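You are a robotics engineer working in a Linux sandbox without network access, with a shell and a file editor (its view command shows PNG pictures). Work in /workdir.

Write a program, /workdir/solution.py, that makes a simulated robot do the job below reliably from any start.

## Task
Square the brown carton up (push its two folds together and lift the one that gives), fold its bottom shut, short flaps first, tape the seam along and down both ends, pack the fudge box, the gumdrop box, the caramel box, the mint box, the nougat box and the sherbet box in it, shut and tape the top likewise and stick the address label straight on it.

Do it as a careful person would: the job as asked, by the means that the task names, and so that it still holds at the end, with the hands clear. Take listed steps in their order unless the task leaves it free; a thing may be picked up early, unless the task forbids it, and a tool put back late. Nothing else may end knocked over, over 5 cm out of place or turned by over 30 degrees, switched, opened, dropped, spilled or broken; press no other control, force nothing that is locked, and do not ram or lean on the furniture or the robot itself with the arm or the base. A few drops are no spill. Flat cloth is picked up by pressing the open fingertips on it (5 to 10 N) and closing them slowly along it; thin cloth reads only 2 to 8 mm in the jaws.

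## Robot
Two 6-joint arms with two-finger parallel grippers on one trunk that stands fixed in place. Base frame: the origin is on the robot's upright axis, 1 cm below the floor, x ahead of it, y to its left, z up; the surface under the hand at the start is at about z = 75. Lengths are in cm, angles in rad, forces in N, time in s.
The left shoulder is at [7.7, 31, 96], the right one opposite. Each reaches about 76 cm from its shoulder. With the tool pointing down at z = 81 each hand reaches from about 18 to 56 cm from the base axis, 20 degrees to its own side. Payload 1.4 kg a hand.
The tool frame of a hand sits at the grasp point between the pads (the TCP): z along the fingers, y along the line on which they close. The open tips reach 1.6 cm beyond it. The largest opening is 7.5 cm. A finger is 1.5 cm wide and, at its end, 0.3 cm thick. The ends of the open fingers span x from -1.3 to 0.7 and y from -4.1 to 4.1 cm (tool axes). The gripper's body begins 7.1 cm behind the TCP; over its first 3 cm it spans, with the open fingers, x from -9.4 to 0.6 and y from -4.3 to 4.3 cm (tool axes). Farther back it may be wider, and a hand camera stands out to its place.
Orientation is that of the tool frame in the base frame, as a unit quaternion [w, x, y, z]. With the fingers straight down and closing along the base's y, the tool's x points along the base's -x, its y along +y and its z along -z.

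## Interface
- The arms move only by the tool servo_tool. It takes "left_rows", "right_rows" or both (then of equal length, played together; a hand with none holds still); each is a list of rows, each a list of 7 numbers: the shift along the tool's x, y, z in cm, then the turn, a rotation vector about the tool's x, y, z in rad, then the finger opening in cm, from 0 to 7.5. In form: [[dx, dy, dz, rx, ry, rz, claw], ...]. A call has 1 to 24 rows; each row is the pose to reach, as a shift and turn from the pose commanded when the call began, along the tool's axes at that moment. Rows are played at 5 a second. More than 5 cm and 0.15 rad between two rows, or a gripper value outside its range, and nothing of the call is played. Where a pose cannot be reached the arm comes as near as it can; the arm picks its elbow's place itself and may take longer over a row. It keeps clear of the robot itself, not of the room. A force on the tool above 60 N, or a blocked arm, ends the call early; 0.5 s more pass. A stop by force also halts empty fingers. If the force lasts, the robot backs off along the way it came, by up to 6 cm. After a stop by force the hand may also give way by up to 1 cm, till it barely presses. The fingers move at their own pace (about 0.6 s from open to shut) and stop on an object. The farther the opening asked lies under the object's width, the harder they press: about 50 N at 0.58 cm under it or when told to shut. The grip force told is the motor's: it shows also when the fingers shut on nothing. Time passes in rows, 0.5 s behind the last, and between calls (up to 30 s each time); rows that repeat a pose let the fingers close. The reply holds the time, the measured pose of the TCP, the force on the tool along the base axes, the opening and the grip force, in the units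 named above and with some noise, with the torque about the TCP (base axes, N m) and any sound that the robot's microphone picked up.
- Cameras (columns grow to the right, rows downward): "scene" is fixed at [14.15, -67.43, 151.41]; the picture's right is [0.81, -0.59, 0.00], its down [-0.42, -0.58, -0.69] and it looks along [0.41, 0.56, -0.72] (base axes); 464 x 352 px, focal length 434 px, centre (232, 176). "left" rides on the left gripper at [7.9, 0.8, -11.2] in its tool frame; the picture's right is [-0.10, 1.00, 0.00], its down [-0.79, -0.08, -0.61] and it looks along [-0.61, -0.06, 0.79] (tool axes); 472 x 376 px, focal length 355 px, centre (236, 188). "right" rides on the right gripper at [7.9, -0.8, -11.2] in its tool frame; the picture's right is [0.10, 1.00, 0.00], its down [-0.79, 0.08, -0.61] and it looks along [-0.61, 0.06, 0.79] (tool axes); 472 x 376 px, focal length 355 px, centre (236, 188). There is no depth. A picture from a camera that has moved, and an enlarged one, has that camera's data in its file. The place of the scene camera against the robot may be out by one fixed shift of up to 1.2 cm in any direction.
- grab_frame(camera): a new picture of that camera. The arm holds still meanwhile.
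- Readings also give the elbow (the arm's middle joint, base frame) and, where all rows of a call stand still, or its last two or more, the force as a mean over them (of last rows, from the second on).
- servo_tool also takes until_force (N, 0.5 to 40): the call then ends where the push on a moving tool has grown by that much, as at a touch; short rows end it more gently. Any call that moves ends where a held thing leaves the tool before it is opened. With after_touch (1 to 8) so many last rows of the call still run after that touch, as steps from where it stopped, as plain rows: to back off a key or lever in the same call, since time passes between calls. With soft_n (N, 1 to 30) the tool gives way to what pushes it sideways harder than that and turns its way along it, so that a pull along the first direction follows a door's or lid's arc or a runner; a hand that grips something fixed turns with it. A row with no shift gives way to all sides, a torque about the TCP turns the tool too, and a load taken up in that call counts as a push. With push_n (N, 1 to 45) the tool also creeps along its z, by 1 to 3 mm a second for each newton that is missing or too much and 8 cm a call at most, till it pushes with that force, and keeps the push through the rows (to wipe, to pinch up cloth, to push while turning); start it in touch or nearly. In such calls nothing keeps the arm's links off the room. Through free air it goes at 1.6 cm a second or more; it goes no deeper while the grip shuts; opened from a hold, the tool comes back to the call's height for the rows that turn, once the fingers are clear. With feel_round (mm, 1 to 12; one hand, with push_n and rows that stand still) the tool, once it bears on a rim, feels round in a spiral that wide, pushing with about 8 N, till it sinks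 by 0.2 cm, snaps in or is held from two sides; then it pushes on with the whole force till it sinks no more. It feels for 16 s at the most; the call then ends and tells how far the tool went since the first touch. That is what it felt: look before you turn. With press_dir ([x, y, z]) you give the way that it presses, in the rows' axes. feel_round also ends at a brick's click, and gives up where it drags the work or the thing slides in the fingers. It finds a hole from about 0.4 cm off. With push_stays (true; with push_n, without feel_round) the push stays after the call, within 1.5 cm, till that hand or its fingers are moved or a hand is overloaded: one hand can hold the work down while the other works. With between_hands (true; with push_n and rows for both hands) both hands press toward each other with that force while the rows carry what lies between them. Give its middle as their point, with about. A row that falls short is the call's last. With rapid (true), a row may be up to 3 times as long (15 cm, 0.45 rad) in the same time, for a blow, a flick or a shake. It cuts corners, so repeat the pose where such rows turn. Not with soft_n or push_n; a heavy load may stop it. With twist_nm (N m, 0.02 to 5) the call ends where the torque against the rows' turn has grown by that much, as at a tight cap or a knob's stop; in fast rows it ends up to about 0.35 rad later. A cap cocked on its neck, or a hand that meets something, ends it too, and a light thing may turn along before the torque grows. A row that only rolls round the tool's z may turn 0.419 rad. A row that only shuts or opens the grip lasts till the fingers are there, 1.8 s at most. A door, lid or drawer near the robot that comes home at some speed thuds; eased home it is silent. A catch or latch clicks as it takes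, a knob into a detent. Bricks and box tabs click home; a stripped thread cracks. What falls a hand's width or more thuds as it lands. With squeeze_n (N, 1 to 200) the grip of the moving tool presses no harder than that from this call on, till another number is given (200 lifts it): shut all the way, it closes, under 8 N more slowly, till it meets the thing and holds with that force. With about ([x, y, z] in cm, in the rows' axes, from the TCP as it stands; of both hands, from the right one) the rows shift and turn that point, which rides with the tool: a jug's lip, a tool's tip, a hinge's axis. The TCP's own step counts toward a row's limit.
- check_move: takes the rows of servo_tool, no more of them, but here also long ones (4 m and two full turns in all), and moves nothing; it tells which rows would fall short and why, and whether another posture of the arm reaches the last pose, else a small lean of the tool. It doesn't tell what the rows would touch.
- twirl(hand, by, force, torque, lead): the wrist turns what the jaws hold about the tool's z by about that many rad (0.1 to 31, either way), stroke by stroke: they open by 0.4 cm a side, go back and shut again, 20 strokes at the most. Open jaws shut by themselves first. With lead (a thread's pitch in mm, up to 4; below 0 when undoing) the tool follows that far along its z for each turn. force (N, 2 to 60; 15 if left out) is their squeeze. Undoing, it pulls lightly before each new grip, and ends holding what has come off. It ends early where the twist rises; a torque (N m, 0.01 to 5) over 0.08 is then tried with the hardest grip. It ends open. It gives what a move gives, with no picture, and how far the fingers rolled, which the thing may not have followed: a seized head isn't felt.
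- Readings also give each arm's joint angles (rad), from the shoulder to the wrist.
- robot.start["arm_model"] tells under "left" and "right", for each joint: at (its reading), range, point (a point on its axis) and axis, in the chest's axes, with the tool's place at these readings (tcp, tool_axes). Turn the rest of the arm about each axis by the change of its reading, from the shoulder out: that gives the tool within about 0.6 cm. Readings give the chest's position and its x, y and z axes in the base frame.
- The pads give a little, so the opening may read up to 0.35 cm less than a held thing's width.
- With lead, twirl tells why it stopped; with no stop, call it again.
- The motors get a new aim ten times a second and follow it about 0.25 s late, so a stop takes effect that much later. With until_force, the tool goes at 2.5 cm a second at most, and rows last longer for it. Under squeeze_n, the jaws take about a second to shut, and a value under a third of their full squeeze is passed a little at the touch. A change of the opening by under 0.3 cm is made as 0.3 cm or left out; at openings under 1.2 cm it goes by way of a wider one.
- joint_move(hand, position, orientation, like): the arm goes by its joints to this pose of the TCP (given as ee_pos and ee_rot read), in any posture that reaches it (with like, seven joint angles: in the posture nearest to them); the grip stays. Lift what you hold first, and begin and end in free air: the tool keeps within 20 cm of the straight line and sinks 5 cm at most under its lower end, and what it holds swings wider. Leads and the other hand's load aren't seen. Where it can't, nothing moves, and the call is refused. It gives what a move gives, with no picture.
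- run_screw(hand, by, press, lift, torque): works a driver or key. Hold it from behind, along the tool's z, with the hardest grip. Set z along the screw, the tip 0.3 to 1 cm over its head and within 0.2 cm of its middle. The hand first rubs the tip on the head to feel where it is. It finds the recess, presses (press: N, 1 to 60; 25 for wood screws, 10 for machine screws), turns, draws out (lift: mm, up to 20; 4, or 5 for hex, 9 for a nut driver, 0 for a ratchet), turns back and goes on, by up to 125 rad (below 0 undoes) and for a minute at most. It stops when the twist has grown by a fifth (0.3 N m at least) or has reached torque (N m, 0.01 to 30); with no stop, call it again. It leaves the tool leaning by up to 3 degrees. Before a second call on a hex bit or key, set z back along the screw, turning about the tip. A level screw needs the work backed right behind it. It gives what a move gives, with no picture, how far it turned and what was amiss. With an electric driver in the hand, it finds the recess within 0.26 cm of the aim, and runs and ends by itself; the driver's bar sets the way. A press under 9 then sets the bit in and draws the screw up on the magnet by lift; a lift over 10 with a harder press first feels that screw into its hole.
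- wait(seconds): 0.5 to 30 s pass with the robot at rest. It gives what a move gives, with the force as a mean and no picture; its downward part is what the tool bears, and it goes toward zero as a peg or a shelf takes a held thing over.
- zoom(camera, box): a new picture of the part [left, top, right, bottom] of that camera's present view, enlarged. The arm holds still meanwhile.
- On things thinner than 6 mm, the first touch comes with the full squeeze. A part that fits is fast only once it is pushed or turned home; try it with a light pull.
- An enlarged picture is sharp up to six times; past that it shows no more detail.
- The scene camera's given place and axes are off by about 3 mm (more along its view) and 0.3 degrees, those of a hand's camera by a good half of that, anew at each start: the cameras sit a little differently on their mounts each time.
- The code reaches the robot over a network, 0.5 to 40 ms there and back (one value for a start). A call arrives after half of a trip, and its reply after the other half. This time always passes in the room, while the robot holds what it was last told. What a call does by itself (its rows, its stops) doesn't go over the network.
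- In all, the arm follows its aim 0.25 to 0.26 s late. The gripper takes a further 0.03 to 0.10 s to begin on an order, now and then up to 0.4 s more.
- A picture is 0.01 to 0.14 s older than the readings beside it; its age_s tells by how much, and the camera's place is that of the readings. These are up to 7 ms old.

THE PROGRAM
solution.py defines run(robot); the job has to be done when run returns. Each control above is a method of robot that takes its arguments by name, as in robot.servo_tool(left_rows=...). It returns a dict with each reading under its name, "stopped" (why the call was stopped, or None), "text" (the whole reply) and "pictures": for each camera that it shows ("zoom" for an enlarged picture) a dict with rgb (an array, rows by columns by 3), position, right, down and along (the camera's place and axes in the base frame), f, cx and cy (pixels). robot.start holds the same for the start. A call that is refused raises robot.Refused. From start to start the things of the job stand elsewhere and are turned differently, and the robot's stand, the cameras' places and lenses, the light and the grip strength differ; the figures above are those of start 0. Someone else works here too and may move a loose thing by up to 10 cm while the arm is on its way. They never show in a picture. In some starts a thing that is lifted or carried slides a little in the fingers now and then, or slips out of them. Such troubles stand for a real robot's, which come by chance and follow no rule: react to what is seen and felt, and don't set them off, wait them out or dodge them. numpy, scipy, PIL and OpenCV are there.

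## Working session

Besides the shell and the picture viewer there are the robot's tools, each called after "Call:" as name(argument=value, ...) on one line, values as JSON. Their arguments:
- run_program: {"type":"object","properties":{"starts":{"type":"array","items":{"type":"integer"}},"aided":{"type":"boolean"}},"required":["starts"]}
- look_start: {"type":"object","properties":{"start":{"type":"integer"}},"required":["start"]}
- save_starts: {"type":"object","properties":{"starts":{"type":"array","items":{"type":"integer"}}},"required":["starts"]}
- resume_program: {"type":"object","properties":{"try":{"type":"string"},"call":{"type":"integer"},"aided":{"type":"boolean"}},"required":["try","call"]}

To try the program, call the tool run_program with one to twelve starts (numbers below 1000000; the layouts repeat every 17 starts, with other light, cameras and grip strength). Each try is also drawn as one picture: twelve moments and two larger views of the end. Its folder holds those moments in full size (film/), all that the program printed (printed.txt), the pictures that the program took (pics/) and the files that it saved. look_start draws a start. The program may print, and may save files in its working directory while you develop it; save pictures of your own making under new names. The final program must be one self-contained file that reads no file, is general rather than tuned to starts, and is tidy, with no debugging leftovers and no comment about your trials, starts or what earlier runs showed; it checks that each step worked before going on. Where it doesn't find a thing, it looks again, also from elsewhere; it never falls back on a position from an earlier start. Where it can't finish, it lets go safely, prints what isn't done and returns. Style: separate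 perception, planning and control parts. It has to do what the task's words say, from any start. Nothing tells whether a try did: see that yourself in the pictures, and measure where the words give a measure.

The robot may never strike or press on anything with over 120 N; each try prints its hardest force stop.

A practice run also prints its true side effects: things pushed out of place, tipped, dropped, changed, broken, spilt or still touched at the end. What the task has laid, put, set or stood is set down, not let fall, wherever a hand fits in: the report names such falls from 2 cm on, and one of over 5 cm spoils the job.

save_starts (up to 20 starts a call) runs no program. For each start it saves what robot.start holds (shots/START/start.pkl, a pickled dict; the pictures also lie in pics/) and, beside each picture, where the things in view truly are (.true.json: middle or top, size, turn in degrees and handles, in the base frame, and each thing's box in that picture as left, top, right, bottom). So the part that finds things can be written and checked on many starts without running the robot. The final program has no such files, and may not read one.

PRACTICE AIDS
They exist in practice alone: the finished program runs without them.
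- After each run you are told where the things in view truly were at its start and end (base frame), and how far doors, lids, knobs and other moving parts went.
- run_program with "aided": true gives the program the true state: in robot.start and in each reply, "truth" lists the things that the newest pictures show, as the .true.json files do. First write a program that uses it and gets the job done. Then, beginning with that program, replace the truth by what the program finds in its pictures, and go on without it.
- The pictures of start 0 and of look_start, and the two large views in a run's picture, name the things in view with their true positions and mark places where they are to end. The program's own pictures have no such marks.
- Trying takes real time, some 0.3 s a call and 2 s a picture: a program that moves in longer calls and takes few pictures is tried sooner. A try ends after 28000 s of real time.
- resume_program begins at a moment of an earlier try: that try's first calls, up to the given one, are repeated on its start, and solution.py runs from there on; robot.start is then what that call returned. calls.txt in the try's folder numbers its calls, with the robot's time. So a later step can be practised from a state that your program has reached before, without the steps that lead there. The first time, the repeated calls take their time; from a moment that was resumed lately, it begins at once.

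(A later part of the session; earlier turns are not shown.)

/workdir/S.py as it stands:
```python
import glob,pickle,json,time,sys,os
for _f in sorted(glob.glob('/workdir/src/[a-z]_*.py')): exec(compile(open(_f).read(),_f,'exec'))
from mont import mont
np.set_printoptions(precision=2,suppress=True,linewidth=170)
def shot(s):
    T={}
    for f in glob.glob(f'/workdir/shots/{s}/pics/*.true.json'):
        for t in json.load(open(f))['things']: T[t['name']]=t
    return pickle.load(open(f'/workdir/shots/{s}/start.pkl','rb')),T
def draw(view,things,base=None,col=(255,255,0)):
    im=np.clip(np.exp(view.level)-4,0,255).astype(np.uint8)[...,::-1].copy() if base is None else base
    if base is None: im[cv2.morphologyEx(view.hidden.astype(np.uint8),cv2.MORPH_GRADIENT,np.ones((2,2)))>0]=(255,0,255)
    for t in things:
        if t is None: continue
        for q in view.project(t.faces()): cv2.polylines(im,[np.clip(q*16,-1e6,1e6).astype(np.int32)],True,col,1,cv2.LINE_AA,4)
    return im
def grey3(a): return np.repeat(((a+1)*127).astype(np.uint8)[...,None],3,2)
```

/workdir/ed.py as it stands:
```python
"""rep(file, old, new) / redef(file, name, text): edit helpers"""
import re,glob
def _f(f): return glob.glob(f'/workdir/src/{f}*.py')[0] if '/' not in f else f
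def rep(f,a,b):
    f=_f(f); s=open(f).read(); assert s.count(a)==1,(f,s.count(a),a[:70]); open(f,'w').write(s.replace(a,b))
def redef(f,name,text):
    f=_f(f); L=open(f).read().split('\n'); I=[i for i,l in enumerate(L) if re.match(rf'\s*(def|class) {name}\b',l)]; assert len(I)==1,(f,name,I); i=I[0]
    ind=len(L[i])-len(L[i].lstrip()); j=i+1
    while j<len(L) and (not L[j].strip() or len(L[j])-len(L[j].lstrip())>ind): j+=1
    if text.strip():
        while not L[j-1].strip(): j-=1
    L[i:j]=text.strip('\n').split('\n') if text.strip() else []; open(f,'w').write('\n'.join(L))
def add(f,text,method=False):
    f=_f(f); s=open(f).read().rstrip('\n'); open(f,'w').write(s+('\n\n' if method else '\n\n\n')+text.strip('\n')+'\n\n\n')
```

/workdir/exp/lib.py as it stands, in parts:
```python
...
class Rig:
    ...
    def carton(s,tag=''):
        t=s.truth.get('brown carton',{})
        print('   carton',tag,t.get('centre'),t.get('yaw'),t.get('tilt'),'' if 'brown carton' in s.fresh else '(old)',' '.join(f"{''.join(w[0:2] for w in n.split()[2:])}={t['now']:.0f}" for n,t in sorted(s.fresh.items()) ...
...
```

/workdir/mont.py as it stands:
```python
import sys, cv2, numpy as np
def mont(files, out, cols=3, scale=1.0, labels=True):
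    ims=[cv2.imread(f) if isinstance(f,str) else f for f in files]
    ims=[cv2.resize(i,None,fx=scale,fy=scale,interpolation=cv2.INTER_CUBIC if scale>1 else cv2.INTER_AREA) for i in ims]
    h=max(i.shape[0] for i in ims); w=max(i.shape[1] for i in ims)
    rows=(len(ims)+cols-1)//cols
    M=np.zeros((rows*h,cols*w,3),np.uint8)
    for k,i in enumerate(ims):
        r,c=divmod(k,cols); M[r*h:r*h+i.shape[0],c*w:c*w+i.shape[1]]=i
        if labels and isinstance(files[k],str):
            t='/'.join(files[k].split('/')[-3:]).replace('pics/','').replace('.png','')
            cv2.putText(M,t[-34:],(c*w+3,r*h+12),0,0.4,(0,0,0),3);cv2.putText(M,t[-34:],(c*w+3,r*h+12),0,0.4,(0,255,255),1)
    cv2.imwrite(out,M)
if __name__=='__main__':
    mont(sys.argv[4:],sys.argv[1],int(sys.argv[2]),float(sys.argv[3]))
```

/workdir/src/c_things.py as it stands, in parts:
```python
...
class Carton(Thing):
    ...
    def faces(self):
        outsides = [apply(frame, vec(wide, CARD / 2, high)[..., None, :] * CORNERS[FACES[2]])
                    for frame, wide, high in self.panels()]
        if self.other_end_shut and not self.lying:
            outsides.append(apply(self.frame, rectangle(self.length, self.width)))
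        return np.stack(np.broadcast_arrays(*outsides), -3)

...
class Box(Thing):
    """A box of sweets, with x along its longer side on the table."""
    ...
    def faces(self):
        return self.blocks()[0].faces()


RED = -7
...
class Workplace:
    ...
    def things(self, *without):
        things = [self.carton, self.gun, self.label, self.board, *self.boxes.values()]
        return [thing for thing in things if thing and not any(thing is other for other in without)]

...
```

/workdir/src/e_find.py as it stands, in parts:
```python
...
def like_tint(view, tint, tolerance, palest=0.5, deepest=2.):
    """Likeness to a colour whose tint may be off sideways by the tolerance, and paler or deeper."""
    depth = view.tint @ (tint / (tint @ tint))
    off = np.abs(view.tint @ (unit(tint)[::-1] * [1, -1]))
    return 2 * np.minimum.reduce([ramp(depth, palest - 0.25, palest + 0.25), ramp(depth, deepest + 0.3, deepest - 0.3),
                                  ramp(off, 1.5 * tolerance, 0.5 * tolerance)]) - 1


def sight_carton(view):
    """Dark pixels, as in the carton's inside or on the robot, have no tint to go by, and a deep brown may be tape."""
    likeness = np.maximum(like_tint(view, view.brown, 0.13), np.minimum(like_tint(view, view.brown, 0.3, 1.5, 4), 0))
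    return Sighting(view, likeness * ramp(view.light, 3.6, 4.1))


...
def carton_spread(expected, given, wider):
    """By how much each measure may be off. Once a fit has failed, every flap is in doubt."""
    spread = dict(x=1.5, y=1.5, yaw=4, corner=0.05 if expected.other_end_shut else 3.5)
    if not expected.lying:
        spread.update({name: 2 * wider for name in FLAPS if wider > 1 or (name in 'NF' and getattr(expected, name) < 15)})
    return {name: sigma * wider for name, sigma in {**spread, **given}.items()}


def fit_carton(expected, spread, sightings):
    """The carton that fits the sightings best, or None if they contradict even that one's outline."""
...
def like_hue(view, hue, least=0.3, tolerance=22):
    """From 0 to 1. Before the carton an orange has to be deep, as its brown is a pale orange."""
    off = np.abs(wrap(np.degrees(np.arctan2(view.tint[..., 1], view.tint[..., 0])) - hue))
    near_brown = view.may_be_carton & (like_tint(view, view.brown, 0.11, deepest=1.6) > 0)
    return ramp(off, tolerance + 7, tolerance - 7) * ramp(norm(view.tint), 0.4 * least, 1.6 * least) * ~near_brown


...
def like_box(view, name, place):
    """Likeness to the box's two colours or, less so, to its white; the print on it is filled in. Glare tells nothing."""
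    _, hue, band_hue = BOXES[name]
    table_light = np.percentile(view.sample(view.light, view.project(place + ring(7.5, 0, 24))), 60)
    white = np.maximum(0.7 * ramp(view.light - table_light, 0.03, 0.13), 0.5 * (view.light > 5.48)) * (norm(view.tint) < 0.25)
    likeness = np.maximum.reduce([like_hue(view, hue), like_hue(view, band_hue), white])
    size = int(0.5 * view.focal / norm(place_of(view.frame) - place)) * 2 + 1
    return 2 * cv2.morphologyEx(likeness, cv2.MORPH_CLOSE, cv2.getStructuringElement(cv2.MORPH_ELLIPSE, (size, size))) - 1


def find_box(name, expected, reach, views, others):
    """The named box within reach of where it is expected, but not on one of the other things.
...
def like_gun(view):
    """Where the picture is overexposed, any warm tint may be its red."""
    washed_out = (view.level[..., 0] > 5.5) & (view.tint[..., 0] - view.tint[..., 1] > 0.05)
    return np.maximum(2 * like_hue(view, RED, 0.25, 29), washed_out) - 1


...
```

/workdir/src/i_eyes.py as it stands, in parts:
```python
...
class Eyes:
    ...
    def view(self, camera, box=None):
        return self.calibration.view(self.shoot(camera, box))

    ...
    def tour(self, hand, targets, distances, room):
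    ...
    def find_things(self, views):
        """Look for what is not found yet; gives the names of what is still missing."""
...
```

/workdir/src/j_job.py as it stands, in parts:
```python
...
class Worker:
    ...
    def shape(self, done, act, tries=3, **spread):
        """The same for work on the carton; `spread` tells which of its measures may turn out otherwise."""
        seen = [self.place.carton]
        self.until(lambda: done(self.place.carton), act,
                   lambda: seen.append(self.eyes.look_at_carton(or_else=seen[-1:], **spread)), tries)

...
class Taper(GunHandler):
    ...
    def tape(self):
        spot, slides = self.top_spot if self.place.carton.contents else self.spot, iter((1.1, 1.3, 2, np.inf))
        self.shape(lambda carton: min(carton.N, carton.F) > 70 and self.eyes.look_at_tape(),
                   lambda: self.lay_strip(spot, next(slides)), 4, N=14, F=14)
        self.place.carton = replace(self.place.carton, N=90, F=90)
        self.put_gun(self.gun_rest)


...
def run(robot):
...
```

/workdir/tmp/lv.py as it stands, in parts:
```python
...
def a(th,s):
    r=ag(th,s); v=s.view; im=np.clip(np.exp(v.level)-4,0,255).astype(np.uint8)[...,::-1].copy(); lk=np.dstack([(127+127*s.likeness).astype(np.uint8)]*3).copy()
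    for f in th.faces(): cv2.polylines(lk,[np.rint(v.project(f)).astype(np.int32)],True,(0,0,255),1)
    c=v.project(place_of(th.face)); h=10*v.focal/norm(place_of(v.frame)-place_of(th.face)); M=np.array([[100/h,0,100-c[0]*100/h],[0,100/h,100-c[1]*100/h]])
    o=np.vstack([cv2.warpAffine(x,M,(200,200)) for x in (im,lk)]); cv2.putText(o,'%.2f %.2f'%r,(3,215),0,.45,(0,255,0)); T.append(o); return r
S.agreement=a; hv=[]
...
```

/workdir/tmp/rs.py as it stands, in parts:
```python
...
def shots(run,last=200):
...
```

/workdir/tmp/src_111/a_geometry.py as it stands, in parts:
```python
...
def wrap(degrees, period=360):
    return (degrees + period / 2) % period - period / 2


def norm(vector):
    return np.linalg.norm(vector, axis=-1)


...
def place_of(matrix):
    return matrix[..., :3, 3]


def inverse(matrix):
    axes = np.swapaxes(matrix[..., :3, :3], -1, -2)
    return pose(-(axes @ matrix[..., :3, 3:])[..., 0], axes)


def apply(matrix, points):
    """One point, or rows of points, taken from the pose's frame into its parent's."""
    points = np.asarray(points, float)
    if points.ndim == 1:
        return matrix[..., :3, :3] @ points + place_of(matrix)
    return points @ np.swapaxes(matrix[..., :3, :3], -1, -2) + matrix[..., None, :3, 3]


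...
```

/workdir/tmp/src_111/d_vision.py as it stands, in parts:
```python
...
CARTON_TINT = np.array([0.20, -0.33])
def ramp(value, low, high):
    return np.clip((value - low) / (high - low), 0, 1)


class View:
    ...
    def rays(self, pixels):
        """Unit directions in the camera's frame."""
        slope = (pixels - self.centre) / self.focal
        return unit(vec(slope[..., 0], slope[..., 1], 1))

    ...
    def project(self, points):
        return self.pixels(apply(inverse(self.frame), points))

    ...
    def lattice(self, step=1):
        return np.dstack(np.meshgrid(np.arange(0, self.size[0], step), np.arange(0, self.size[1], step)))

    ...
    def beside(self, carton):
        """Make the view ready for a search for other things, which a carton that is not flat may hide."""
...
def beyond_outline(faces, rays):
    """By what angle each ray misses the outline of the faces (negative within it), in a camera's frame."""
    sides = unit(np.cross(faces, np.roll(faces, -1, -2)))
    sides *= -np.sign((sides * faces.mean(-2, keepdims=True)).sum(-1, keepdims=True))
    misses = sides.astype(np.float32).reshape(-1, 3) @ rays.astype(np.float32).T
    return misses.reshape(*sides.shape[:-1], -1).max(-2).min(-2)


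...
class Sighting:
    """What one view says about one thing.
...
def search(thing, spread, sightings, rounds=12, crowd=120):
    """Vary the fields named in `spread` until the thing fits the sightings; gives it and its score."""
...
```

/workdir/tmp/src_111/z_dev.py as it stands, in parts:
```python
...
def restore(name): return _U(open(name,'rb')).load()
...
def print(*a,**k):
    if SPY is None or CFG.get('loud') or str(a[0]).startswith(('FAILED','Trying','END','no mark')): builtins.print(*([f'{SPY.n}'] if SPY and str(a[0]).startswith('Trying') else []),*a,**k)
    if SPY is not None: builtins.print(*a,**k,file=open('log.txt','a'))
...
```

View /workdir/tmp/m.png

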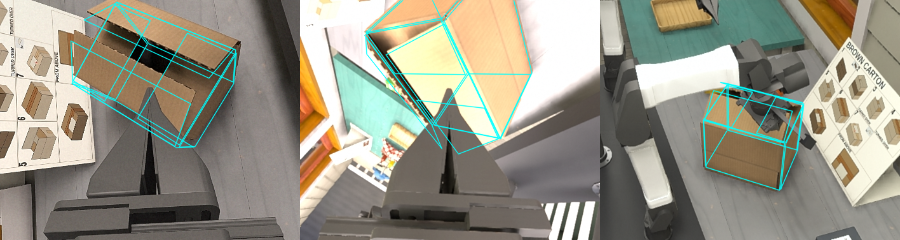

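```bash
cd /workdir && export PYTHONPATH=$PYTHONPATH:. OMP_NUM_THREADS=1 OPENBLAS_NUM_THREADS=1 && ./show sight_carton fit_carton like_gun View; cat > tmp/fc.py <<'E'
from S import *
import S,sys
d=restore(sys.argv[1]); P=d['before']; print(d['a'],[s.camera for s in d['shots']])
ag=S.agreement
def a(t,s):
    r=ag(t,s); print(np.round(r,2),end=' '); return r
S.agreement=a; hv=[]; k=0
for sh in d['shots']:
    v=d['cal'].view(sh)
    if sh.camera!='scene': hv.append(v); continue
    ss=[sight_carton(w) for w in hv[-4:]+[v]]
    c=fit_carton(P.carton,carton_spread(P.carton,dict(N=10,F=10),(1,2,4)[k]),ss); k+=1; print(c and (c.place.round(1),c.yaw,c.N,c.F))
cv2.imwrite('tmp/m.png',np.hstack([cv2.resize(np.uint8(127*(s.likeness+1)),(200,160)) for s in ss]))
E
python tmp/fc.py runs/112_start130/look0608.pkl
```

```text
# e_find.py
def sight_carton(view):
    """Dark pixels, as in the carton's inside or on the robot, have no tint to go by, and a deep brown may be tape."""
    likeness = np.maximum(like_tint(view, view.brown, 0.13), np.minimum(like_tint(view, view.brown, 0.3, 1.5, 4), 0))
    return Sighting(view, likeness * ramp(view.light, 3.6, 4.1))
# e_find.py
def fit_carton(expected, spread, sightings):
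    """The carton that fits the sightings best, or None if they contradict even that one's outline."""
    carton, _ = search(expected, spread, sightings, rounds=6 + 2 * len(spread))
    carton = refine(carton, {name: min(sigma, 0.5 if name in ('x', 'y') else 2) for name, sigma in spread.items()}, sightings)
    match, visible = np.transpose([agreement(carton, sighting) for sighting in sightings])
    against, telling = np.sum([misfit(carton, sighting) for sighting in sightings], 0)
    if visible.sum() < 0.3 or match @ visible < 0.75 * visible.sum() or against > 0.09 * telling:
        return None
    return replace(carton, N=min(carton.N, 90), F=min(carton.F, 90))
# e_find.py
def like_gun(view):
    """Where the picture is overexposed, any warm tint may be its red."""
    washed_out = (view.level[..., 0] > 5.5) & (view.tint[..., 0] - view.tint[..., 1] > 0.05)
    return np.maximum(2 * like_hue(view, RED, 0.25, 29), washed_out) - 1
# d_vision.py
class View:
    """A picture, its camera's pose, and where the robot may be in the way.

    A tint is (log red/green, log blue/green): shading hardly changes it.
    """

    def __init__(self, picture, frame):
        self.frame, self.focal = frame, picture['f']
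        self.centre = np.array([picture['cx'], picture['cy']]) - 0.5
        self.level = np.log(cv2.GaussianBlur(picture['rgb'].astype(np.float32), (0, 0), 0.8) + 4)
        self.light = self.level.max(-1)
        self.tint = self.level[..., ::2] - self.level[..., 1:2]
        self.size = np.array(self.light.shape[::-1])
        self.hidden = np.zeros(self.light.shape, bool)
        self.may_be_carton = ~self.hidden
        self.grey, self.brown, self.table_light = np.zeros(2), CARTON_TINT, np.median(self.light)

    def rays(self, pixels):
        """Unit directions in the camera's frame."""
        slope = (pixels - self.centre) / self.focal
        return unit(vec(slope[..., 0], slope[..., 1], 1))

    def pixels(self, seen):
        """Pixels of points given in the camera's frame."""
        return seen[..., :2] / np.maximum(seen[..., 2:], 0.1) * self.focal + self.centre

    def project(self, points):
        return self.pixels(apply(inverse(self.frame), points))

    def on_level(self, pixels, height):
        rays = self.rays(pixels) @ self.frame[:3, :3].T
        return place_of(self.frame) + rays * (height - self.frame[2, 3]) / np.minimum(rays[..., 2:], -1e-3)

    def shows(self, pixels):
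        return ((pixels >= 0) & (pixels <= self.size - 1)).all(-1)

    def sample(self, image, pixels):
        index = np.clip(np.rint(pixels), 0, self.size - 1).astype(int)
        return image[index[..., 1], index[..., 0]]

    def lattice(self, step=1):
        return np.dstack(np.meshgrid(np.arange(0, self.size[0], step), np.arange(0, self.size[1], step)))

    def hide(self, middles, radii):
        mask = self.hidden.astype(np.uint8)
        for seen, radius in zip(apply(inverse(self.frame), middles), radii):
            if seen[2] > 2 * radius:
                size = self.focal * radius * norm(seen) / seen[2] ** 2
                cv2.circle(mask, np.rint(self.pixels(seen)).astype(int).tolist(), int(size), 1, -1)
        self.hidden = mask > 0

    def beside(self, carton):
        """Make the view ready for a search for other things, which a carton that is not flat may hide."""
        seen = apply(inverse(self.frame), carton.faces())
        mask = beyond_outline(seen, self.rays(self.lattice()).reshape(-1, 3)) < 1 / norm(seen).mean()
        self.may_be_carton = mask.reshape(self.hidden.shape)
        if carton.corner > 8:
            ground = apply(inverse(self.frame), self.on_level(self.lattice().reshape(-1, 2), carton.table + 1))
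            self.hidden = self.hidden | (cv2.dilate(covered(seen, ground).reshape(self.hidden.shape).astype(np.uint8), np.ones((9, 9))) > 0)
        return self
() ['left', 'right', 'scene', 'left', 'right', 'scene', 'left', 'right', 'scene']
[0.99 0.69] [0.42 0.63] [0.96 0.99] None
[0.97 0.69] [0.4  0.66] [0.99 0.79] [0.41 0.8 ] [0.98 1.  ] None
[0.99 0.76] [0.54 0.79] [0.94 0.9 ] [0.43 0.71] [0.99 0.77] None
```

```bash
cd /workdir && export PYTHONPATH=$PYTHONPATH:. OMP_NUM_THREADS=1 OPENBLAS_NUM_THREADS=1 && python - <<'E'
from ed import *
rep('d_v','''        self.size = np.array(self.light.shape[::-1])
''','''        self.washed_out = (self.level[..., 0] > 5.5) & (self.tint[..., 0] - self.tint[..., 1] > 0.05)
        self.size = np.array(self.light.shape[::-1])
''')
rep('d_v','''shading hardly changes it.
''','''shading hardly changes it, but overexposure washes warm ones out.
''')
redef('e_','like_gun','''def like_gun(view):
    return np.maximum(2 * like_hue(view, RED, 0.25, 29), view.washed_out) - 1
''')
rep('e_','''    return Sighting(view, likeness * ramp(view.light, 3.6, 4.1))''','''    return Sighting(view, np.maximum(likeness, view.washed_out - 1.) * ramp(view.light, 3.6, 4.1))''')
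E
./build; python tmp/fc.py runs/112_start130/look0608.pkl; ./show survey; cat tmp/rs.py; cat runs/112_start120/log.txt | cut -c1-200 | head
```

```text
() ['left', 'right', 'scene', 'left', 'right', 'scene', 'left', 'right', 'scene']
[0.98 0.69] [0.46 0.59] [0.97 0.99] None
[0.97 0.69] [0.44 0.6 ] [0.99 0.79] [0.45 0.71] [0.98 1.  ] None
[1.  0.8] [0.61 0.68] [0.97 0.91] [0.79 0.4 ] [0.99 0.8 ] None
# i_eyes.py
    def survey(self):
        """Calibrate the arms and cameras on the flat carton, then find everything else."""
        hands, place, calibration = self.hands, self.place, self.calibration
        for hand in HANDS:
            hands.travel(hand, REST[hand], Room(84))
        hands.grip(left=0, right=0)
        carton = self.find_carton_roughly()
        room = Room(carton.table + 7, (Block(shift(carton.x + 54, 0, 100), vec(30, 100, 60)),))
        width, height = self.overview.size
        shots = [self.shoot('scene', [left * width, top * height, (left + 0.6) * width, (top + 0.6) * height])
                 for left, top in zip(*grid([0, 0.4], [0, 0.4]))]
        sides = []
        for hand in HANDS:
            side = SIDE[hand]
            corners = [(17, 10), (17, -10), (-17, 10), (-17, -10), (17, 10), (17, -10), (-10, 0), (10, 0), (0, 0)]
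            shots += self.tour(hand, [carton.point(side * along, across, 0) for along, across in corners], (25, 45), room)
            beside = [(-7, 34), (12, 34), (20, 18)]
            sides += self.tour(hand, [carton.place + [ahead, -side * out, 0] for ahead, out in beside], (33, 48), room)
            hands.travel(hand, REST[hand], room)
        place.carton, miss = calibration.fit(shots, carton)
        if miss > 0.25:
            raise Trouble('the cameras do not agree on where the carton lies')
        hands.arm = {hand: calibration.arm(hand) for hand in HANDS}
        views = [calibration.view(shot) for shot in shots + sides]
        for ahead, out in ((0, 30), (20, 25), (-10, 40), (10, 50)):
            missing = self.find_things(views)
            for hand in {'left' if name in BOXES else 'right' for name in missing}:
                targets = [carton.place + [ahead + step, -SIDE[hand] * out, 0] for step in (-8, 8)]
                views += [calibration.view(shot) for shot in self.tour(hand, targets, (30, 55), room)]
            if not missing:
                return self.find_furniture(views)
        raise Trouble('not found: ' + ', '.join(missing))
# j_job.py
    def survey(self):
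        self.eyes.survey()
        self.spot, self.top_spot = (plan_closing_spot(self.hands.arm, self.place, upright) for upright in (False, True))
        self.packing_spot = plan_packing_spot(self.hands.arm, self.place)
"""rebuild survey shots from a run's pics: shots(run)"""
from S import *
import glob,json
def shots(run,last=200):
    R=[]
    for f in sorted(glob.glob(f'/workdir/runs/{run}/pics/*.json')):
        n,cam=f.split('/')[-1][:-5].split('_')
        if not 0<int(n)<=last: continue
        p={k:np.array(v) if isinstance(v,list) else v for k,v in json.load(open(f)).items()}; p['rgb']=cv2.imread(f[:-4]+'png')[...,::-1]; j=dict(REST); cam='scene' if cam=='zoom' else cam
        if cam in HANDS: j[cam]=Arm(cam).solve(pose(p['position'],np.stack([p['right'],p['down'],p['along']],1))@inverse(hand_camera(cam)))[0]
        R.append(Shot(cam,p,j,dict.fromkeys(HANDS,0.),dict.fromkeys(HANDS))); R[-1].picture['n']=n
    return R
FAILED look over the table 83 Trouble('not found: caramel') survey:2107 < g:3236 < survey:2348 < run:3337
```

```bash
cd /workdir && export PYTHONPATH=$PYTHONPATH:. OMP_NUM_THREADS=1 OPENBLAS_NUM_THREADS=1 && ./show like_tint like_hue Calibration | grep -v '^\s*$' | sed -n 1,75p; python - <<'E'
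from S import *
d=restore('runs/112_start130/look0608.pkl'); c=d['before'].carton
for sh in d['shots'][:5]:
    v=d['cal'].view(sh); seen=apply(inverse(v.frame),c.faces()); m=(beyond_outline(seen,v.rays(v.lattice()).reshape(-1,3))<-0.02).reshape(v.hidden.shape)&~v.hidden
    print(sh.camera,v.brown.round(2),v.grey.round(2),round(float(v.table_light),2))
    for lo,hi in ((4,4.6),(4.6,5),(5,5.2),(5.2,5.35),(5.35,5.45),(5.45,5.5),(5.5,5.6)):
        k=m&(v.light>lo)&(v.light<=hi)
        if k.sum()>800: print('   ',lo,k.sum(),np.percentile(v.tint[k],[25,50,75],axis=0).T.round(2).tolist())
E
```

```text
# e_find.py
def like_tint(view, tint, tolerance, palest=0.5, deepest=2.):
    """Likeness to a colour whose tint may be off sideways by the tolerance, and paler or deeper."""
    depth = view.tint @ (tint / (tint @ tint))
    off = np.abs(view.tint @ (unit(tint)[::-1] * [1, -1]))
    return 2 * np.minimum.reduce([ramp(depth, palest - 0.25, palest + 0.25), ramp(depth, deepest + 0.3, deepest - 0.3),
                                  ramp(off, 1.5 * tolerance, 0.5 * tolerance)]) - 1
# e_find.py
def like_hue(view, hue, least=0.3, tolerance=22):
    """From 0 to 1. Before the carton an orange has to be deep, as its brown is a pale orange."""
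    off = np.abs(wrap(np.degrees(np.arctan2(view.tint[..., 1], view.tint[..., 0])) - hue))
    near_brown = view.may_be_carton & (like_tint(view, view.brown, 0.11, deepest=1.6) > 0)
    return ramp(off, tolerance + 7, tolerance - 7) * ramp(norm(view.tint), 0.4 * least, 1.6 * least) * ~near_brown
# d_w_calib.py
class Calibration:
    """The errors of the arms and cameras, and how each camera shows grey and the carton's brown."""
    errors: np.ndarray = field(default_factory=lambda: np.zeros((7, 6)))
    colours: dict = field(default_factory=dict)
    # For each arm its mount, joints and camera; then the scene camera. In cm and degrees.
    SPREAD = np.array([[1.5, 1.5, 1.5, 1, 1, 1.5], [1, 1.5, 1.5, 3, 3, 3], [0.2] * 6] * 2
                      + [[0.8, 0.8, 0.8, 0.3, 0.3, 0.3]])
    def arm(self, hand):
        return Arm(hand, *self.errors[3 * HANDS.index(hand):][:2])
    def camera(self, shot):
        if shot.camera == 'scene':
            picture = shot.picture
            axes = np.c_[picture['right'], picture['down'], picture['along']]
            return pose(picture['position'], axes) @ twist(self.errors[6])
        hand = shot.camera
        return self.arm(hand).tool(shot.joints[hand]) @ hand_camera(hand) @ twist(self.errors[3 * HANDS.index(hand) + 2])
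    def view(self, shot):
        view = View(shot.picture, self.camera(shot))
        unlearnt = np.median(view.tint, (0, 1)), view.brown, view.table_light
        view.grey, view.brown, view.table_light = self.colours.get(shot.camera, unlearnt)
        view.tint -= view.grey
        coarse = view.lattice(4)
        mask = beyond_outline(apply(inverse(view.frame), PEDESTAL.faces()), view.rays(coarse.reshape(-1, 2))) < 0.015
        mask = cv2.resize(mask.reshape(coarse.shape[:2]).astype(np.uint8), view.size.tolist())
        if shot.camera in HANDS:
            mask[int(0.8 * view.size[1]):] = 1
            for side in (-1, 1):
                finger = (FINGER_OUTLINE + [0, shot.gaps[shot.camera] / 2, 0]) * [1, side, 1]
                pixels = view.pixels(apply(inverse(hand_camera(shot.camera)), finger))
                cv2.fillConvexPoly(mask, cv2.convexHull(pixels.astype(np.int32)), 1)
            mask = cv2.dilate(mask, np.ones((11, 11)))
        view.hidden = mask > 0
        for hand in HANDS:
            middles, radii = self.arm(hand).balls(shot.joints[hand], shot.gaps[hand], shot.loads[hand])
            count = len(radii) - (len(HAND_BALLS) + 2 * len(FINGER_BALLS)) * (hand == shot.camera)
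            casing = self.arm(hand).casing(shot.joints[hand])
            view.hide(np.vstack([casing, middles[:count]]), np.r_[[4.3] * len(casing), radii[:count]] + 1.2)
        return view
    def learn_colours(self, shots, carton):
        """From the flat carton and the table round it."""
        for camera in {shot.camera for shot in shots}:
            card, table = [], []
            for view in (self.view(shot) for shot in shots if shot.camera == camera):
                pixels = view.lattice(4)[~view.hidden[::4, ::4]]
                points = view.on_level(pixels, carton.table)
                distance = np.min([block.distance(points) for block in carton.blocks()], 0)
                colours = view.sample(np.dstack([view.tint + view.grey, view.light]), pixels)
                card.append(colours[distance < 0.7])
                table.append(colours[(distance > 2) & (distance < 12)])
            card, table = np.median(np.vstack(card), 0), np.median(np.vstack(table), 0)
            self.colours[camera] = table[:2], card[:2] - table[:2], table[2]
    def fit(self, shots, carton):
        """Find the errors that make all pictures agree on the flat carton; gives it and the usual miss."""
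        self.learn_colours(shots, carton)
        spread = dict(x=3, y=3, yaw=3, table=2, scale=0.01)
        start = np.array([getattr(carton, name) for name in spread])
        contours = [sight_carton(self.view(shot)).contour((carton.faces(), 5), most=100) for shot in shots]
        postures = {hand: np.array([shot.joints[hand] for shot in shots if shot.camera == hand]) for hand in HANDS}
        def adopt(values):
            self.errors = values[len(spread):].reshape(self.SPREAD.shape) * self.SPREAD
            return varied(carton, spread, start + values[:len(spread)] * list(spread.values()))
left [ 0.18 -0.26] [ 0.05 -0.03] 5.17
    4 5113 [[0.19, 0.2, 0.22], [-0.34, -0.3, -0.27]]
    4.6 18088 [[0.2, 0.21, 0.21], [-0.29, -0.27, -0.26]]
    5 7968 [[0.18, 0.19, 0.19], [-0.28, -0.28, -0.27]]
    5.2 1517 [[0.16, 0.17, 0.17], [-0.26, -0.25, -0.24]]
right [ 0.  -0.2] [ 0. -0.] 5.56
    4.6 2051 [[0.24, 0.25, 0.26], [-0.27, -0.26, -0.26]]
    5 2420 [[0.23, 0.24, 0.25], [-0.29, -0.27, -0.26]]
    5.2 2227 [[0.24, 0.25, 0.25], [-0.29, -0.28, -0.26]]
    5.35 5252 [[0.25, 0.26, 0.26], [-0.27, -0.27, -0.26]]
    5.45 838 [[0.25, 0.26, 0.26], [-0.27, -0.26, -0.26]]
    5.5 21231 [[-0.0, 0.0, 0.03], [-0.27, -0.19, -0.03]]
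scene [ 0.18 -0.32] [ 0.01 -0.03] 5.16
    5 6773 [[0.19, 0.2, 0.2], [-0.33, -0.33, -0.32]]
    5.2 1039 [[0.18, 0.19, 0.19], [-0.34, -0.33, -0.33]]
    5.35 1091 [[0.18, 0.19, 0.19], [-0.32, -0.32, -0.31]]
    5.45 3574 [[0.17, 0.17, 0.18], [-0.31, -0.31, -0.3]]
    5.5 1155 [[0.17, 0.17, 0.17], [-0.31, -0.31, -0.3]]
left [ 0.18 -0.26] [ 0.05 -0.03] 5.17
    4 2483 [[0.19, 0.21, 0.24], [-0.3, -0.28, -0.26]]
    4.6 10789 [[0.23, 0.24, 0.24], [-0.32, -0.31, -0.29]]
    5 7326 [[0.18, 0.19, 0.19], [-0.29, -0.28, -0.28]]
    5.2 8163 [[0.18, 0.18, 0.19], [-0.29, -0.29, -0.28]]
right [ 0.  -0.2] [ 0. -0.] 5.56
    5.5 21197 [[-0.0, 0.0, 0.01], [-0.28, -0.16, 0.0]]
```

```bash
cd /workdir && export PYTHONPATH=$PYTHONPATH:. OMP_NUM_THREADS=1 OPENBLAS_NUM_THREADS=1 && grep -n "sight_carton" src/*.py | cut -c1-150; ./show misfit; python - <<'E'
from ed import *
redef('e_','sight_carton','''def sight_carton(view, flat=False):
    """Dark pixels, as in the carton's inside or on the robot, have no tint to go by, and a deep brown may be tape.

    A dazzled camera shows the true brown only in the shade, and raised flaps as white as the table.
    """
    likeness = np.maximum(like_tint(view, view.brown, 0.13), np.minimum(like_tint(view, view.brown, 0.3, 1.5, 4), 0))
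    if view.table_light > GLARE and not flat:
        likeness = np.maximum.reduce([likeness, like_tint(view, CARTON_TINT, 0.13), (view.light > GLARE) - 1])
    return Sighting(view, likeness * ramp(view.light, 3.6, 4.1))
''')
rep('d_v','''        self.washed_out = (self.level[..., 0] > 5.5) & (self.tint[..., 0] - self.tint[..., 1] > 0.05)
''','')
rep('d_v','''shading hardly changes it, but overexposure washes warm ones out.
''','''shading hardly changes it.
''')
redef('e_','like_gun','''def like_gun(view):
    """Where the picture is overexposed, any warm tint may be its red."""
    washed_out = (view.level[..., 0] > GLARE) & (view.tint[..., 0] - view.tint[..., 1] > 0.05)
    return np.maximum(2 * like_hue(view, RED, 0.25, 29), washed_out) - 1
''')
rep('e_','(view.light > 5.48)','(view.light > GLARE)')
E
grep -n "^CARTON_TINT" src/*.py
```

```text
src/d_w_calib.py:82:        contours = [sight_carton(self.view(shot)).contour((carton.faces(), 5), most=100) for shot in shots]
src/e_find.py:13:def sight_carton(view):
src/e_find.py:28:    sighting, fits = sight_carton(view), []
src/i_eyes.py:148:            sightings = [sight_carton(view) for view in views[-4:] + [self.close_up(middle, 44 + 6 * wider)]]
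# d_vision.py
def misfit(thing, sighting):
    """Beside the outline, how many pixels contradict it (unlike the thing inside, or like it outside), and how many tell."""
    view, likeness = sighting.view, sighting.likeness[::3, ::3]
    seen = apply(inverse(view.frame), thing.faces())
    inside = beyond_outline(seen, view.rays(view.lattice(3)).reshape(-1, 3)).reshape(likeness.shape) < 0
    inside = cv2.morphologyEx(inside.astype(np.uint8), cv2.MORPH_CLOSE, np.ones((5, 5)))
    depth = np.subtract(*(cv2.distanceTransform(mask, cv2.DIST_L2, 3) for mask in (inside, 1 - inside)))
    likeness = likeness * (np.abs(np.abs(depth) * 3 * np.percentile(norm(seen), 20) / view.focal - 1.4) < 0.7)
    return (likeness * np.sign(depth) < -0.5).sum(), (np.abs(likeness) > 0.5).sum()
src/d_vision.py:5:CARTON_TINT = np.array([0.20, -0.33])
```

```bash
cd /workdir && export PYTHONPATH=$PYTHONPATH:. OMP_NUM_THREADS=1 OPENBLAS_NUM_THREADS=1 && python - <<'E'
from ed import *
rep('d_v','CARTON_TINT = np.array([0.20, -0.33])\n','CARTON_TINT = np.array([0.20, -0.33])\nGLARE = 5.49            # the level of an overexposed pixel\n')
rep('d_w','sight_carton(self.view(shot))','sight_carton(self.view(shot), flat=True)')
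rep('e_','sighting, fits = sight_carton(view), []','sighting, fits = sight_carton(view, flat=True), []')
E
./build; python tmp/fc.py runs/112_start130/look0608.pkl; ./show find_things find_boxes find_box best_contrast; cat tmp/sv.py | head -20
```

```text
() ['left', 'right', 'scene', 'left', 'right', 'scene', 'left', 'right', 'scene']
[0.98 0.7 ] [1.   0.53] [0.97 0.99] (array([40.3, -6.4, 74.4]), np.float64(-42.56712108668482), np.float64(51.467700033879), np.float64(49.83037324671656))
[0.99 0.71] [1.   0.53] [0.99 0.8 ] [0.99 0.46] [0.97 1.  ] (array([40.5, -6.4, 74.4]), np.float64(-41.76748588077115), np.float64(49.43652686486878), np.float64(51.609503892097045))
[0.99 0.79] [0.99 0.47] [0.98 0.9 ] [0.99 0.73] [0.99 0.79] (array([40.7, -6.4, 74.4]), np.float64(-43.28890446873022), np.float64(48.68142408514181), np.float64(51.63101356644934))
# i_eyes.py
    def find_things(self, views):
        """Look for what is not found yet; gives the names of what is still missing."""
        place, (x, y, table) = self.place, self.place.carton.place
        place.gun = place.gun or find_gun(Gun(x - 13, y - 40, table, 0), 21, 60, views)
        place.label = place.label or find_label(Label(x + 20, y - 28, table, 0), 18, views)
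        for name in sorted(set(BOXES) - set(place.boxes), key=PLAINEST_FIRST.index):
            box = find_box(name, Box(x + 5, y + 25, table, 0), 36, views, place.things())
            if box:
                place.boxes[name] = box
        found = {'tape gun': place.gun, 'label': place.label, **dict.fromkeys(BOXES), **place.boxes}
        return [name for name, thing in found.items() if not thing]
# e_find.py
def find_box(name, expected, reach, views, others):
    """The named box within reach of where it is expected, but not on one of the other things.

    It is taken to lie flat unless another face fits clearly better.
    """
    size, hue, _ = BOXES[name]
    guesses = around(expected, reach, 1, [0])
    free = np.all([block.distance(guesses.place + UP) > 1.2 for thing in others for block in thing.blocks()], 0)
    if not free.any():
        return None
    guesses = replace(guesses, x=guesses.x[free], y=guesses.y[free], yaw=expected.yaw)
    seed, contrast = best_contrast(guesses, views, [like_hue(view, hue) for view in views],
                                   np.vstack([ring(1.3, 2), ring(2.6, 1.5)]), ring(6.5, 2, 16))
    if contrast < 0.1:
        return None
    best, best_score = None, 0
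    for shape in np.take(size, [(0, 1, 2), (0, 2, 1), (1, 2, 0)]):
        box, score = fit_seed(replace(seed, scale=1., shape=tuple(shape)), dict(x=1.2, y=1.2, yaw=50, scale=0.05), views,
                              lambda view: like_box(view, name, seed.place))
        if score > 1.2 * best_score:
            best, best_score = box, score
    return best
# e_find.py
def best_contrast(guesses, views, images, inside, outside):
    """The guess for which the images, over all views, are highest at `inside` against `outside`."""
    points = apply(guesses.frame, np.vstack([inside, outside])).astype(np.float32)
    total, count = np.zeros((2, len(points)))
    for view, image in zip(views, images):
        pixels = view.project(points)
        values = np.where(view.shows(pixels), view.sample(np.where(view.hidden, np.nan, image), pixels), np.nan)
        steps = np.clip(values[:, :len(inside)] - values[:, len(inside):], -1, 1)
        total, count = total + np.nansum(steps, 1), count + np.isfinite(steps).sum(1)
    contrast = total / (count + 0.25 * len(inside) * np.sqrt(len(views)))
    return guesses.moved_to(guesses.frame[contrast.argmax()]), contrast.max()
"""show the shots of a saved look with their hidden masks: sv.py look.pkl [first last]"""
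from S import *
import sys
d=restore(sys.argv[1]); T=[]; a=[int(x) for x in sys.argv[2:]] or [0,5]
print([sh.camera for sh in d['shots']])
for sh in d['shots'][a[0]:a[1]]:
    v=d['cal'].view(sh); im=sh.picture['rgb'][...,::-1].copy()
    cv2.drawContours(im,cv2.findContours(v.hidden.astype(np.uint8),cv2.RETR_LIST,cv2.CHAIN_APPROX_NONE)[0],-1,(0,0,255),1); T.append(cv2.resize(im,(330,250)))
cv2.imwrite('tmp/m.png',np.hstack(T))
```

```bash
cd /workdir && export PYTHONPATH=$PYTHONPATH:.:tmp OMP_NUM_THREADS=1 OPENBLAS_NUM_THREADS=1 && cat > tmp/sb.py <<'E'
"""replay the survey's search for one box: sb.py RUN name [last]"""
from S import *
import S,sys
from rs import shots
job=restore(f'runs/{sys.argv[1]}/fail.pkl'); P=job.place; cal=job.eyes.calibration; n=sys.argv[2]
views=[cal.view(s) for s in shots(sys.argv[1],int((sys.argv+[200])[3]))]
print(len(views),{k:(v.place[:2].round(1).tolist(),v.size.round(1).tolist()) for k,v in P.boxes.items()},cal.colours)
bc=S.best_contrast
def b(*a):
    r=bc(*a); print('seed',r[0].place.round(1),round(r[1],2)); return r
S.best_contrast=b
ag=S.agreement; T=[]
def a(th,s):
    r=ag(th,s); v=s.view; im=np.clip(np.exp(v.level)-4,0,255).astype(np.uint8)[...,::-1].copy(); lk=np.dstack([(127+127*s.likeness).astype(np.uint8)]*3).copy()
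    for f in th.faces(): cv2.polylines(lk,[np.rint(v.project(f)).astype(np.int32)],True,(0,0,255),1)
    c=v.project(place_of(th.middle)); h=8*v.focal/norm(place_of(v.frame)-th.place); M=np.array([[80/h,0,80-c[0]*80/h],[0,80/h,80-c[1]*80/h]])
    o=np.vstack([cv2.warpAffine(x,M,(160,160)) for x in (im,lk)]); cv2.putText(o,'%.2f %.2f'%r,(3,175),0,.45,(0,255,0)); T.append(o); return r
S.agreement=a
x,y,t=P.carton.place
print(find_box(n,Box(x+5,y+25,t,0),36,views,P.things()))
if T: cv2.imwrite('tmp/m.png',np.hstack(T[:5]))
E
rm -f tmp/m.png; python tmp/sb.py 112_start120 caramel 66 | sed 's/np.float[0-9]*//g; s/, dtype=float32//g; s/array//g'
```

```text
26 {'fudge': ([42.9, 34.5], [8.1, 5.3, 3.4]), 'nougat': ([66.5, -2.1], [8.0, 4.5, 2.8]), 'sherbet': ([75.3, 9.5], [7.5, 5.0, 3.1]), 'mint': ([41.0, 19.8], [7.1, 4.6, 2.2]), 'gumdrop': ([65.1, 24.8], [8.1, 5.2, 2.9])} {'left': (([-0.06, -0.07]), ([ 0.2 , -0.27]), (5.332307)), 'right': (([-0.03, -0.12]), ([ 0.21, -0.3 ]), (5.4495554)), 'scene': (([ 0.06, -0.07]), ([ 0.23, -0.29]), (5.4825563))}
seed [54.4 18.4 74.5] 0.39
None
```

View /workdir/tmp/m.png

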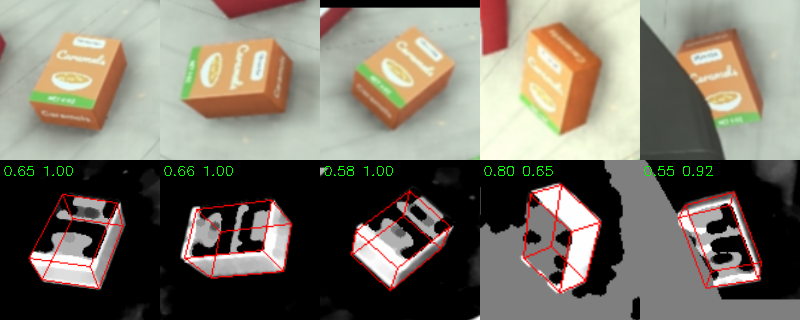

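```bash
cd /workdir && export PYTHONPATH=$PYTHONPATH:.:tmp OMP_NUM_THREADS=1 OPENBLAS_NUM_THREADS=1 && python - <<'E'
from ed import *
rep('i_','views = [calibration.view(shot) for shot in shots + sides]','views = [calibration.view(shot).beside(place.carton) for shot in shots + sides]')
rep('i_','views += [calibration.view(shot) for shot in self.tour(','views += [calibration.view(shot).beside(place.carton) for shot in self.tour(')
E
./build; cat > tmp/sr.py <<'E'
"""regression of the survey's box search over saved runs"""
from S import *
import S,sys,glob,time
from rs import shots
from multiprocessing import Pool
def one(run):
    try: job=restore(f'runs/{run}/mark0.pkl')[0]
    except Exception as e: return run,'nomark'
    P=job.place; cal=job.eyes.calibration; old=dict(P.boxes); P.boxes.clear()
    last=int(open(f'runs/{run}/log.txt').read().split('#0')[1].split('@')[1].split()[0])
    views=[cal.view(s).beside(P.carton) for s in shots(run,last)]
    if not views: return run,'nopics'
    miss=job.eyes.find_things(views)
    return run,miss,{n:(round(float(norm(b.place-old[n].place)),1),round(float(wrap(b.yaw-old[n].yaw,180))),b.size.round(1).tolist()) for n,b in P.boxes.items() if norm(b.place-old[n].place)>0.6 or abs(wrap(b.yaw-old[n].yaw,180))>6 or b.size[2]>b.size[1]}
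runs={}
for f in sorted(glob.glob('runs/09[2-9]*/mark0.pkl')+glob.glob('runs/1*/mark0.pkl')): r=f.split('/')[1]; runs[r.split('_')[1]]=r
with Pool(2) as p: R=p.map(one,list(runs.values()),1)
print(len(R)); [print(r) for r in R if r[1] or r[2]]
E
time python tmp/sr.py; sed -n '/^#10/,/^#11/p' runs/112_start136/log.txt | grep -v "sync\|let_go\|draw_back" | cut -c1-170 | head -24;  sed -n '/^#14/,/^#15/p' runs/112_start136/log.txt | grep "pack_box\|in:" | cut -c1-190; sed -n '/^#10/,/^#16/p' runs/112_start138/log.txt | grep -B3 -A4 "left the" | cut -c1-150
```

```text
39
('107_start12', ['sherbet'], {})
('107_start104', ['fudge'], {})
('108_start120', [], {'caramel': (1.2, -4, [7.4, 4.9, 3.2])})
('112_start138', [], {'fudge': (1.9, 32, [9.3, 6.1, 4.0]), 'gumdrop': (1.1, 10, [7.7, 4.9, 2.7])})
#10 spread the top @611 3s
   616 fudge (41.7,50.0,32) [8.2 5.3 3.5] (array([0.8, 0.4, 0. ]), 1, [5.3, 8.1, 3.4])
   621 . lower:4 | l tip -28.8 35.2 5.7 lag 0.2 0.1 -0.0 F -0 -1 2 g7.5/0
   622 . lower:4 | l tip -28.6 35.1 4.7 lag 0.2 0.2 0.1 F -0 -0 1 g7.5/0
   623 . lower:4 | l tip -28.5 35.3 4.3 lag 0.1 0.2 0.2 F -1 -0 1 g7.5/0
   624 . lower:4 | l tip -28.5 35.2 1.2 lag -0.0 0.1 -0.3 F -0 -1 7 g7.5/0
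   639 gripped [(5.24, 3.4), (4.47, 0.1)]
   640 . take_box:11 | l tip -29.0 34.0 5.8 lag 0.4 1.2 1.0 F -0 1 -5 g5.2/2
   [641] heard: thud
   [641] stopped in row 21 (left hand): the held thing left the tool; the commanded pose is now the measured one
Trying again: a move was cut short (stopped in row 21 (left hand): the held thing left the tool; the commanded pose is now the measured one)
Trying again: the box is not to be seen
Trying again: the box is not to be seen
Trying again: the box is not to be seen
Trying again: the box is not to be seen
Trying again: the box is not to be seen
Trying again: the box is not to be seen
   739 fudge (53.9,5.5,-35) [5.8 3.8 9. ] (array([ 0.1, -0.5,  2.1]), -1, [5.3, 8.1, 3.4])
  742 see(46.0,5.2,-36) c88 N3 F2 L-12 | T(45.8,4.9,-37) t0 c88 lt-15
   742 in: f[ 5.7  5.7 -2.8]3/0
#11 pack the fudge @742 7s
   937 . pack_box:13 | l tip 7.1 2.6 11.3 lag 0.7 0.2 1.1 F -6 -1 -1 g4.4/4
   938 . pack_box:15 | l tip 7.7 2.9 10.0 lag 0.6 0.2 1.1 F -4 -1 -1 g4.4/4
   940 . pack_box:18 | l tip 0.1 1.5 22.2 lag 0.1 -0.0 0.0 F 2 0 0 g5.4/0
   943 in: f[ 5.7  5.7 -2.8]3/0 g[ 1.  -2.9 -3.2]2/3 c[ 8.  -2.  -1.3]2/27 m[-1.1  3.2 -1.9]3/36 n[6.9 3.4 0.3]3/0
   771 gripped [(4.43, 5.0), (4.49, 0.1)]
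   772 . take_box:11 | l tip -34.5 35.9 6.6 lag 0.3 0.2 0.2 F -1 -1 -2 g4.4/4
   [773] heard: thud
   [773] stopped in row 7 (left hand): the held thing left the tool; the commanded pose is now the measured one
Trying again: a move was cut short (stopped in row 7 (left hand): the held thing left the tool; the commanded pose is now the measured one)
   775 . let_go:6 | l tip -18.6 34.0 15.7 lag -0.1 -0.1 -0.1 F 1 1 0 g0.0/45
   776 . draw_back:4 | l tip -20.7 31.5 20.8 lag -0.0 -0.1 0.0 F -0 -1 -2 g0.0/45
   777 . let_go:6 | r tip -12.2 -69.9 29.4 lag 0.0 -0.0 0.0 F 1 -1 -0 g4.5/0
   779 . draw_back:4 | r tip -12.6 -67.6 34.8 lag 0.1 0.1 0.1 F 0 1 -4 g7.5/0
real	5m35.361s
user	10m29.711s
sys	0m16.843s
```

```bash
cd /workdir && python3 - <<'E'
import glob,re
out={}
for f in sorted(glob.glob('runs/0[6-9]*/log.txt')+glob.glob('runs/1*/log.txt')):
    L=open(f).read().split('\n'); run=f.split('/')[1]
    try: T={int(l.split()[0]):float(l.split()[1]) for l in open(f.replace('log.txt','calls.txt')) if l[0].isdigit()}
    except Exception: continue
    g=None; n=0
    for i,l in enumerate(L):
        m=re.match(r'\s+(\d+) gripped \[\(([\d.]+), ([\d.]+)',l)
        if m: g=int(m[1]); n+=1; gf=m[3]; lf=''
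        m=re.search(r'take_box:11.* g([\d.]+)/(\d+)',l)
        if m: lf=m[2]
        m=re.match(r'\s+\[(\d+)\] stopped in row (\d+) \(left hand\): the held',l)
        if m and g and int(m[1])-g<6 and g in T and int(m[1]) in T:
            out.setdefault(run.split('start')[1],[]).append(f"{run[:3]}#{n}:+{int(m[1])-g}r{m[2]}={T[int(m[1])]-T[g]:.1f}s")
for k,v in out.items(): print(k,*v)
E
```

```text
13 094#8:+1r5=1.6s
6 094#5:+1r4=1.9s
7 094#2:+1r4=1.1s 094#3:+1r4=2.5s 094#5:+2r14=5.9s
9 094#5:+2r8=4.5s
1 096#2:+2r10=5.2s
104 100#10:+2r21=8.1s
105 100#6:+2r5=3.7s
108 100#3:+2r6=3.8s 100#9:+2r6=3.9s
111 100#4:+1r5=2.1s
106 108#4:+1r5=2.5s
119 108#1:+1r3=1.8s
120 108#2:+1r5=2.2s 108#10:+1r5=1.8s
126 108#3:+1r5=2.4s 108#7:+1r3=1.0s 112#1:+1r3=1.0s 112#2:+1r3=1.6s 112#5:+1r4=2.5s 112#7:+1r4=1.2s
132 108#2:+2r6=3.9s 108#7:+2r5=4.5s
124 112#1:+1r6=2.7s
133 112#3:+1r3=1.0s 112#5:+1r4=2.3s
136 112#4:+2r21=7.4s
138 112#9:+2r7=3.9s
140 112#5:+1r4=2.0s 112#7:+2r1=3.4s
```

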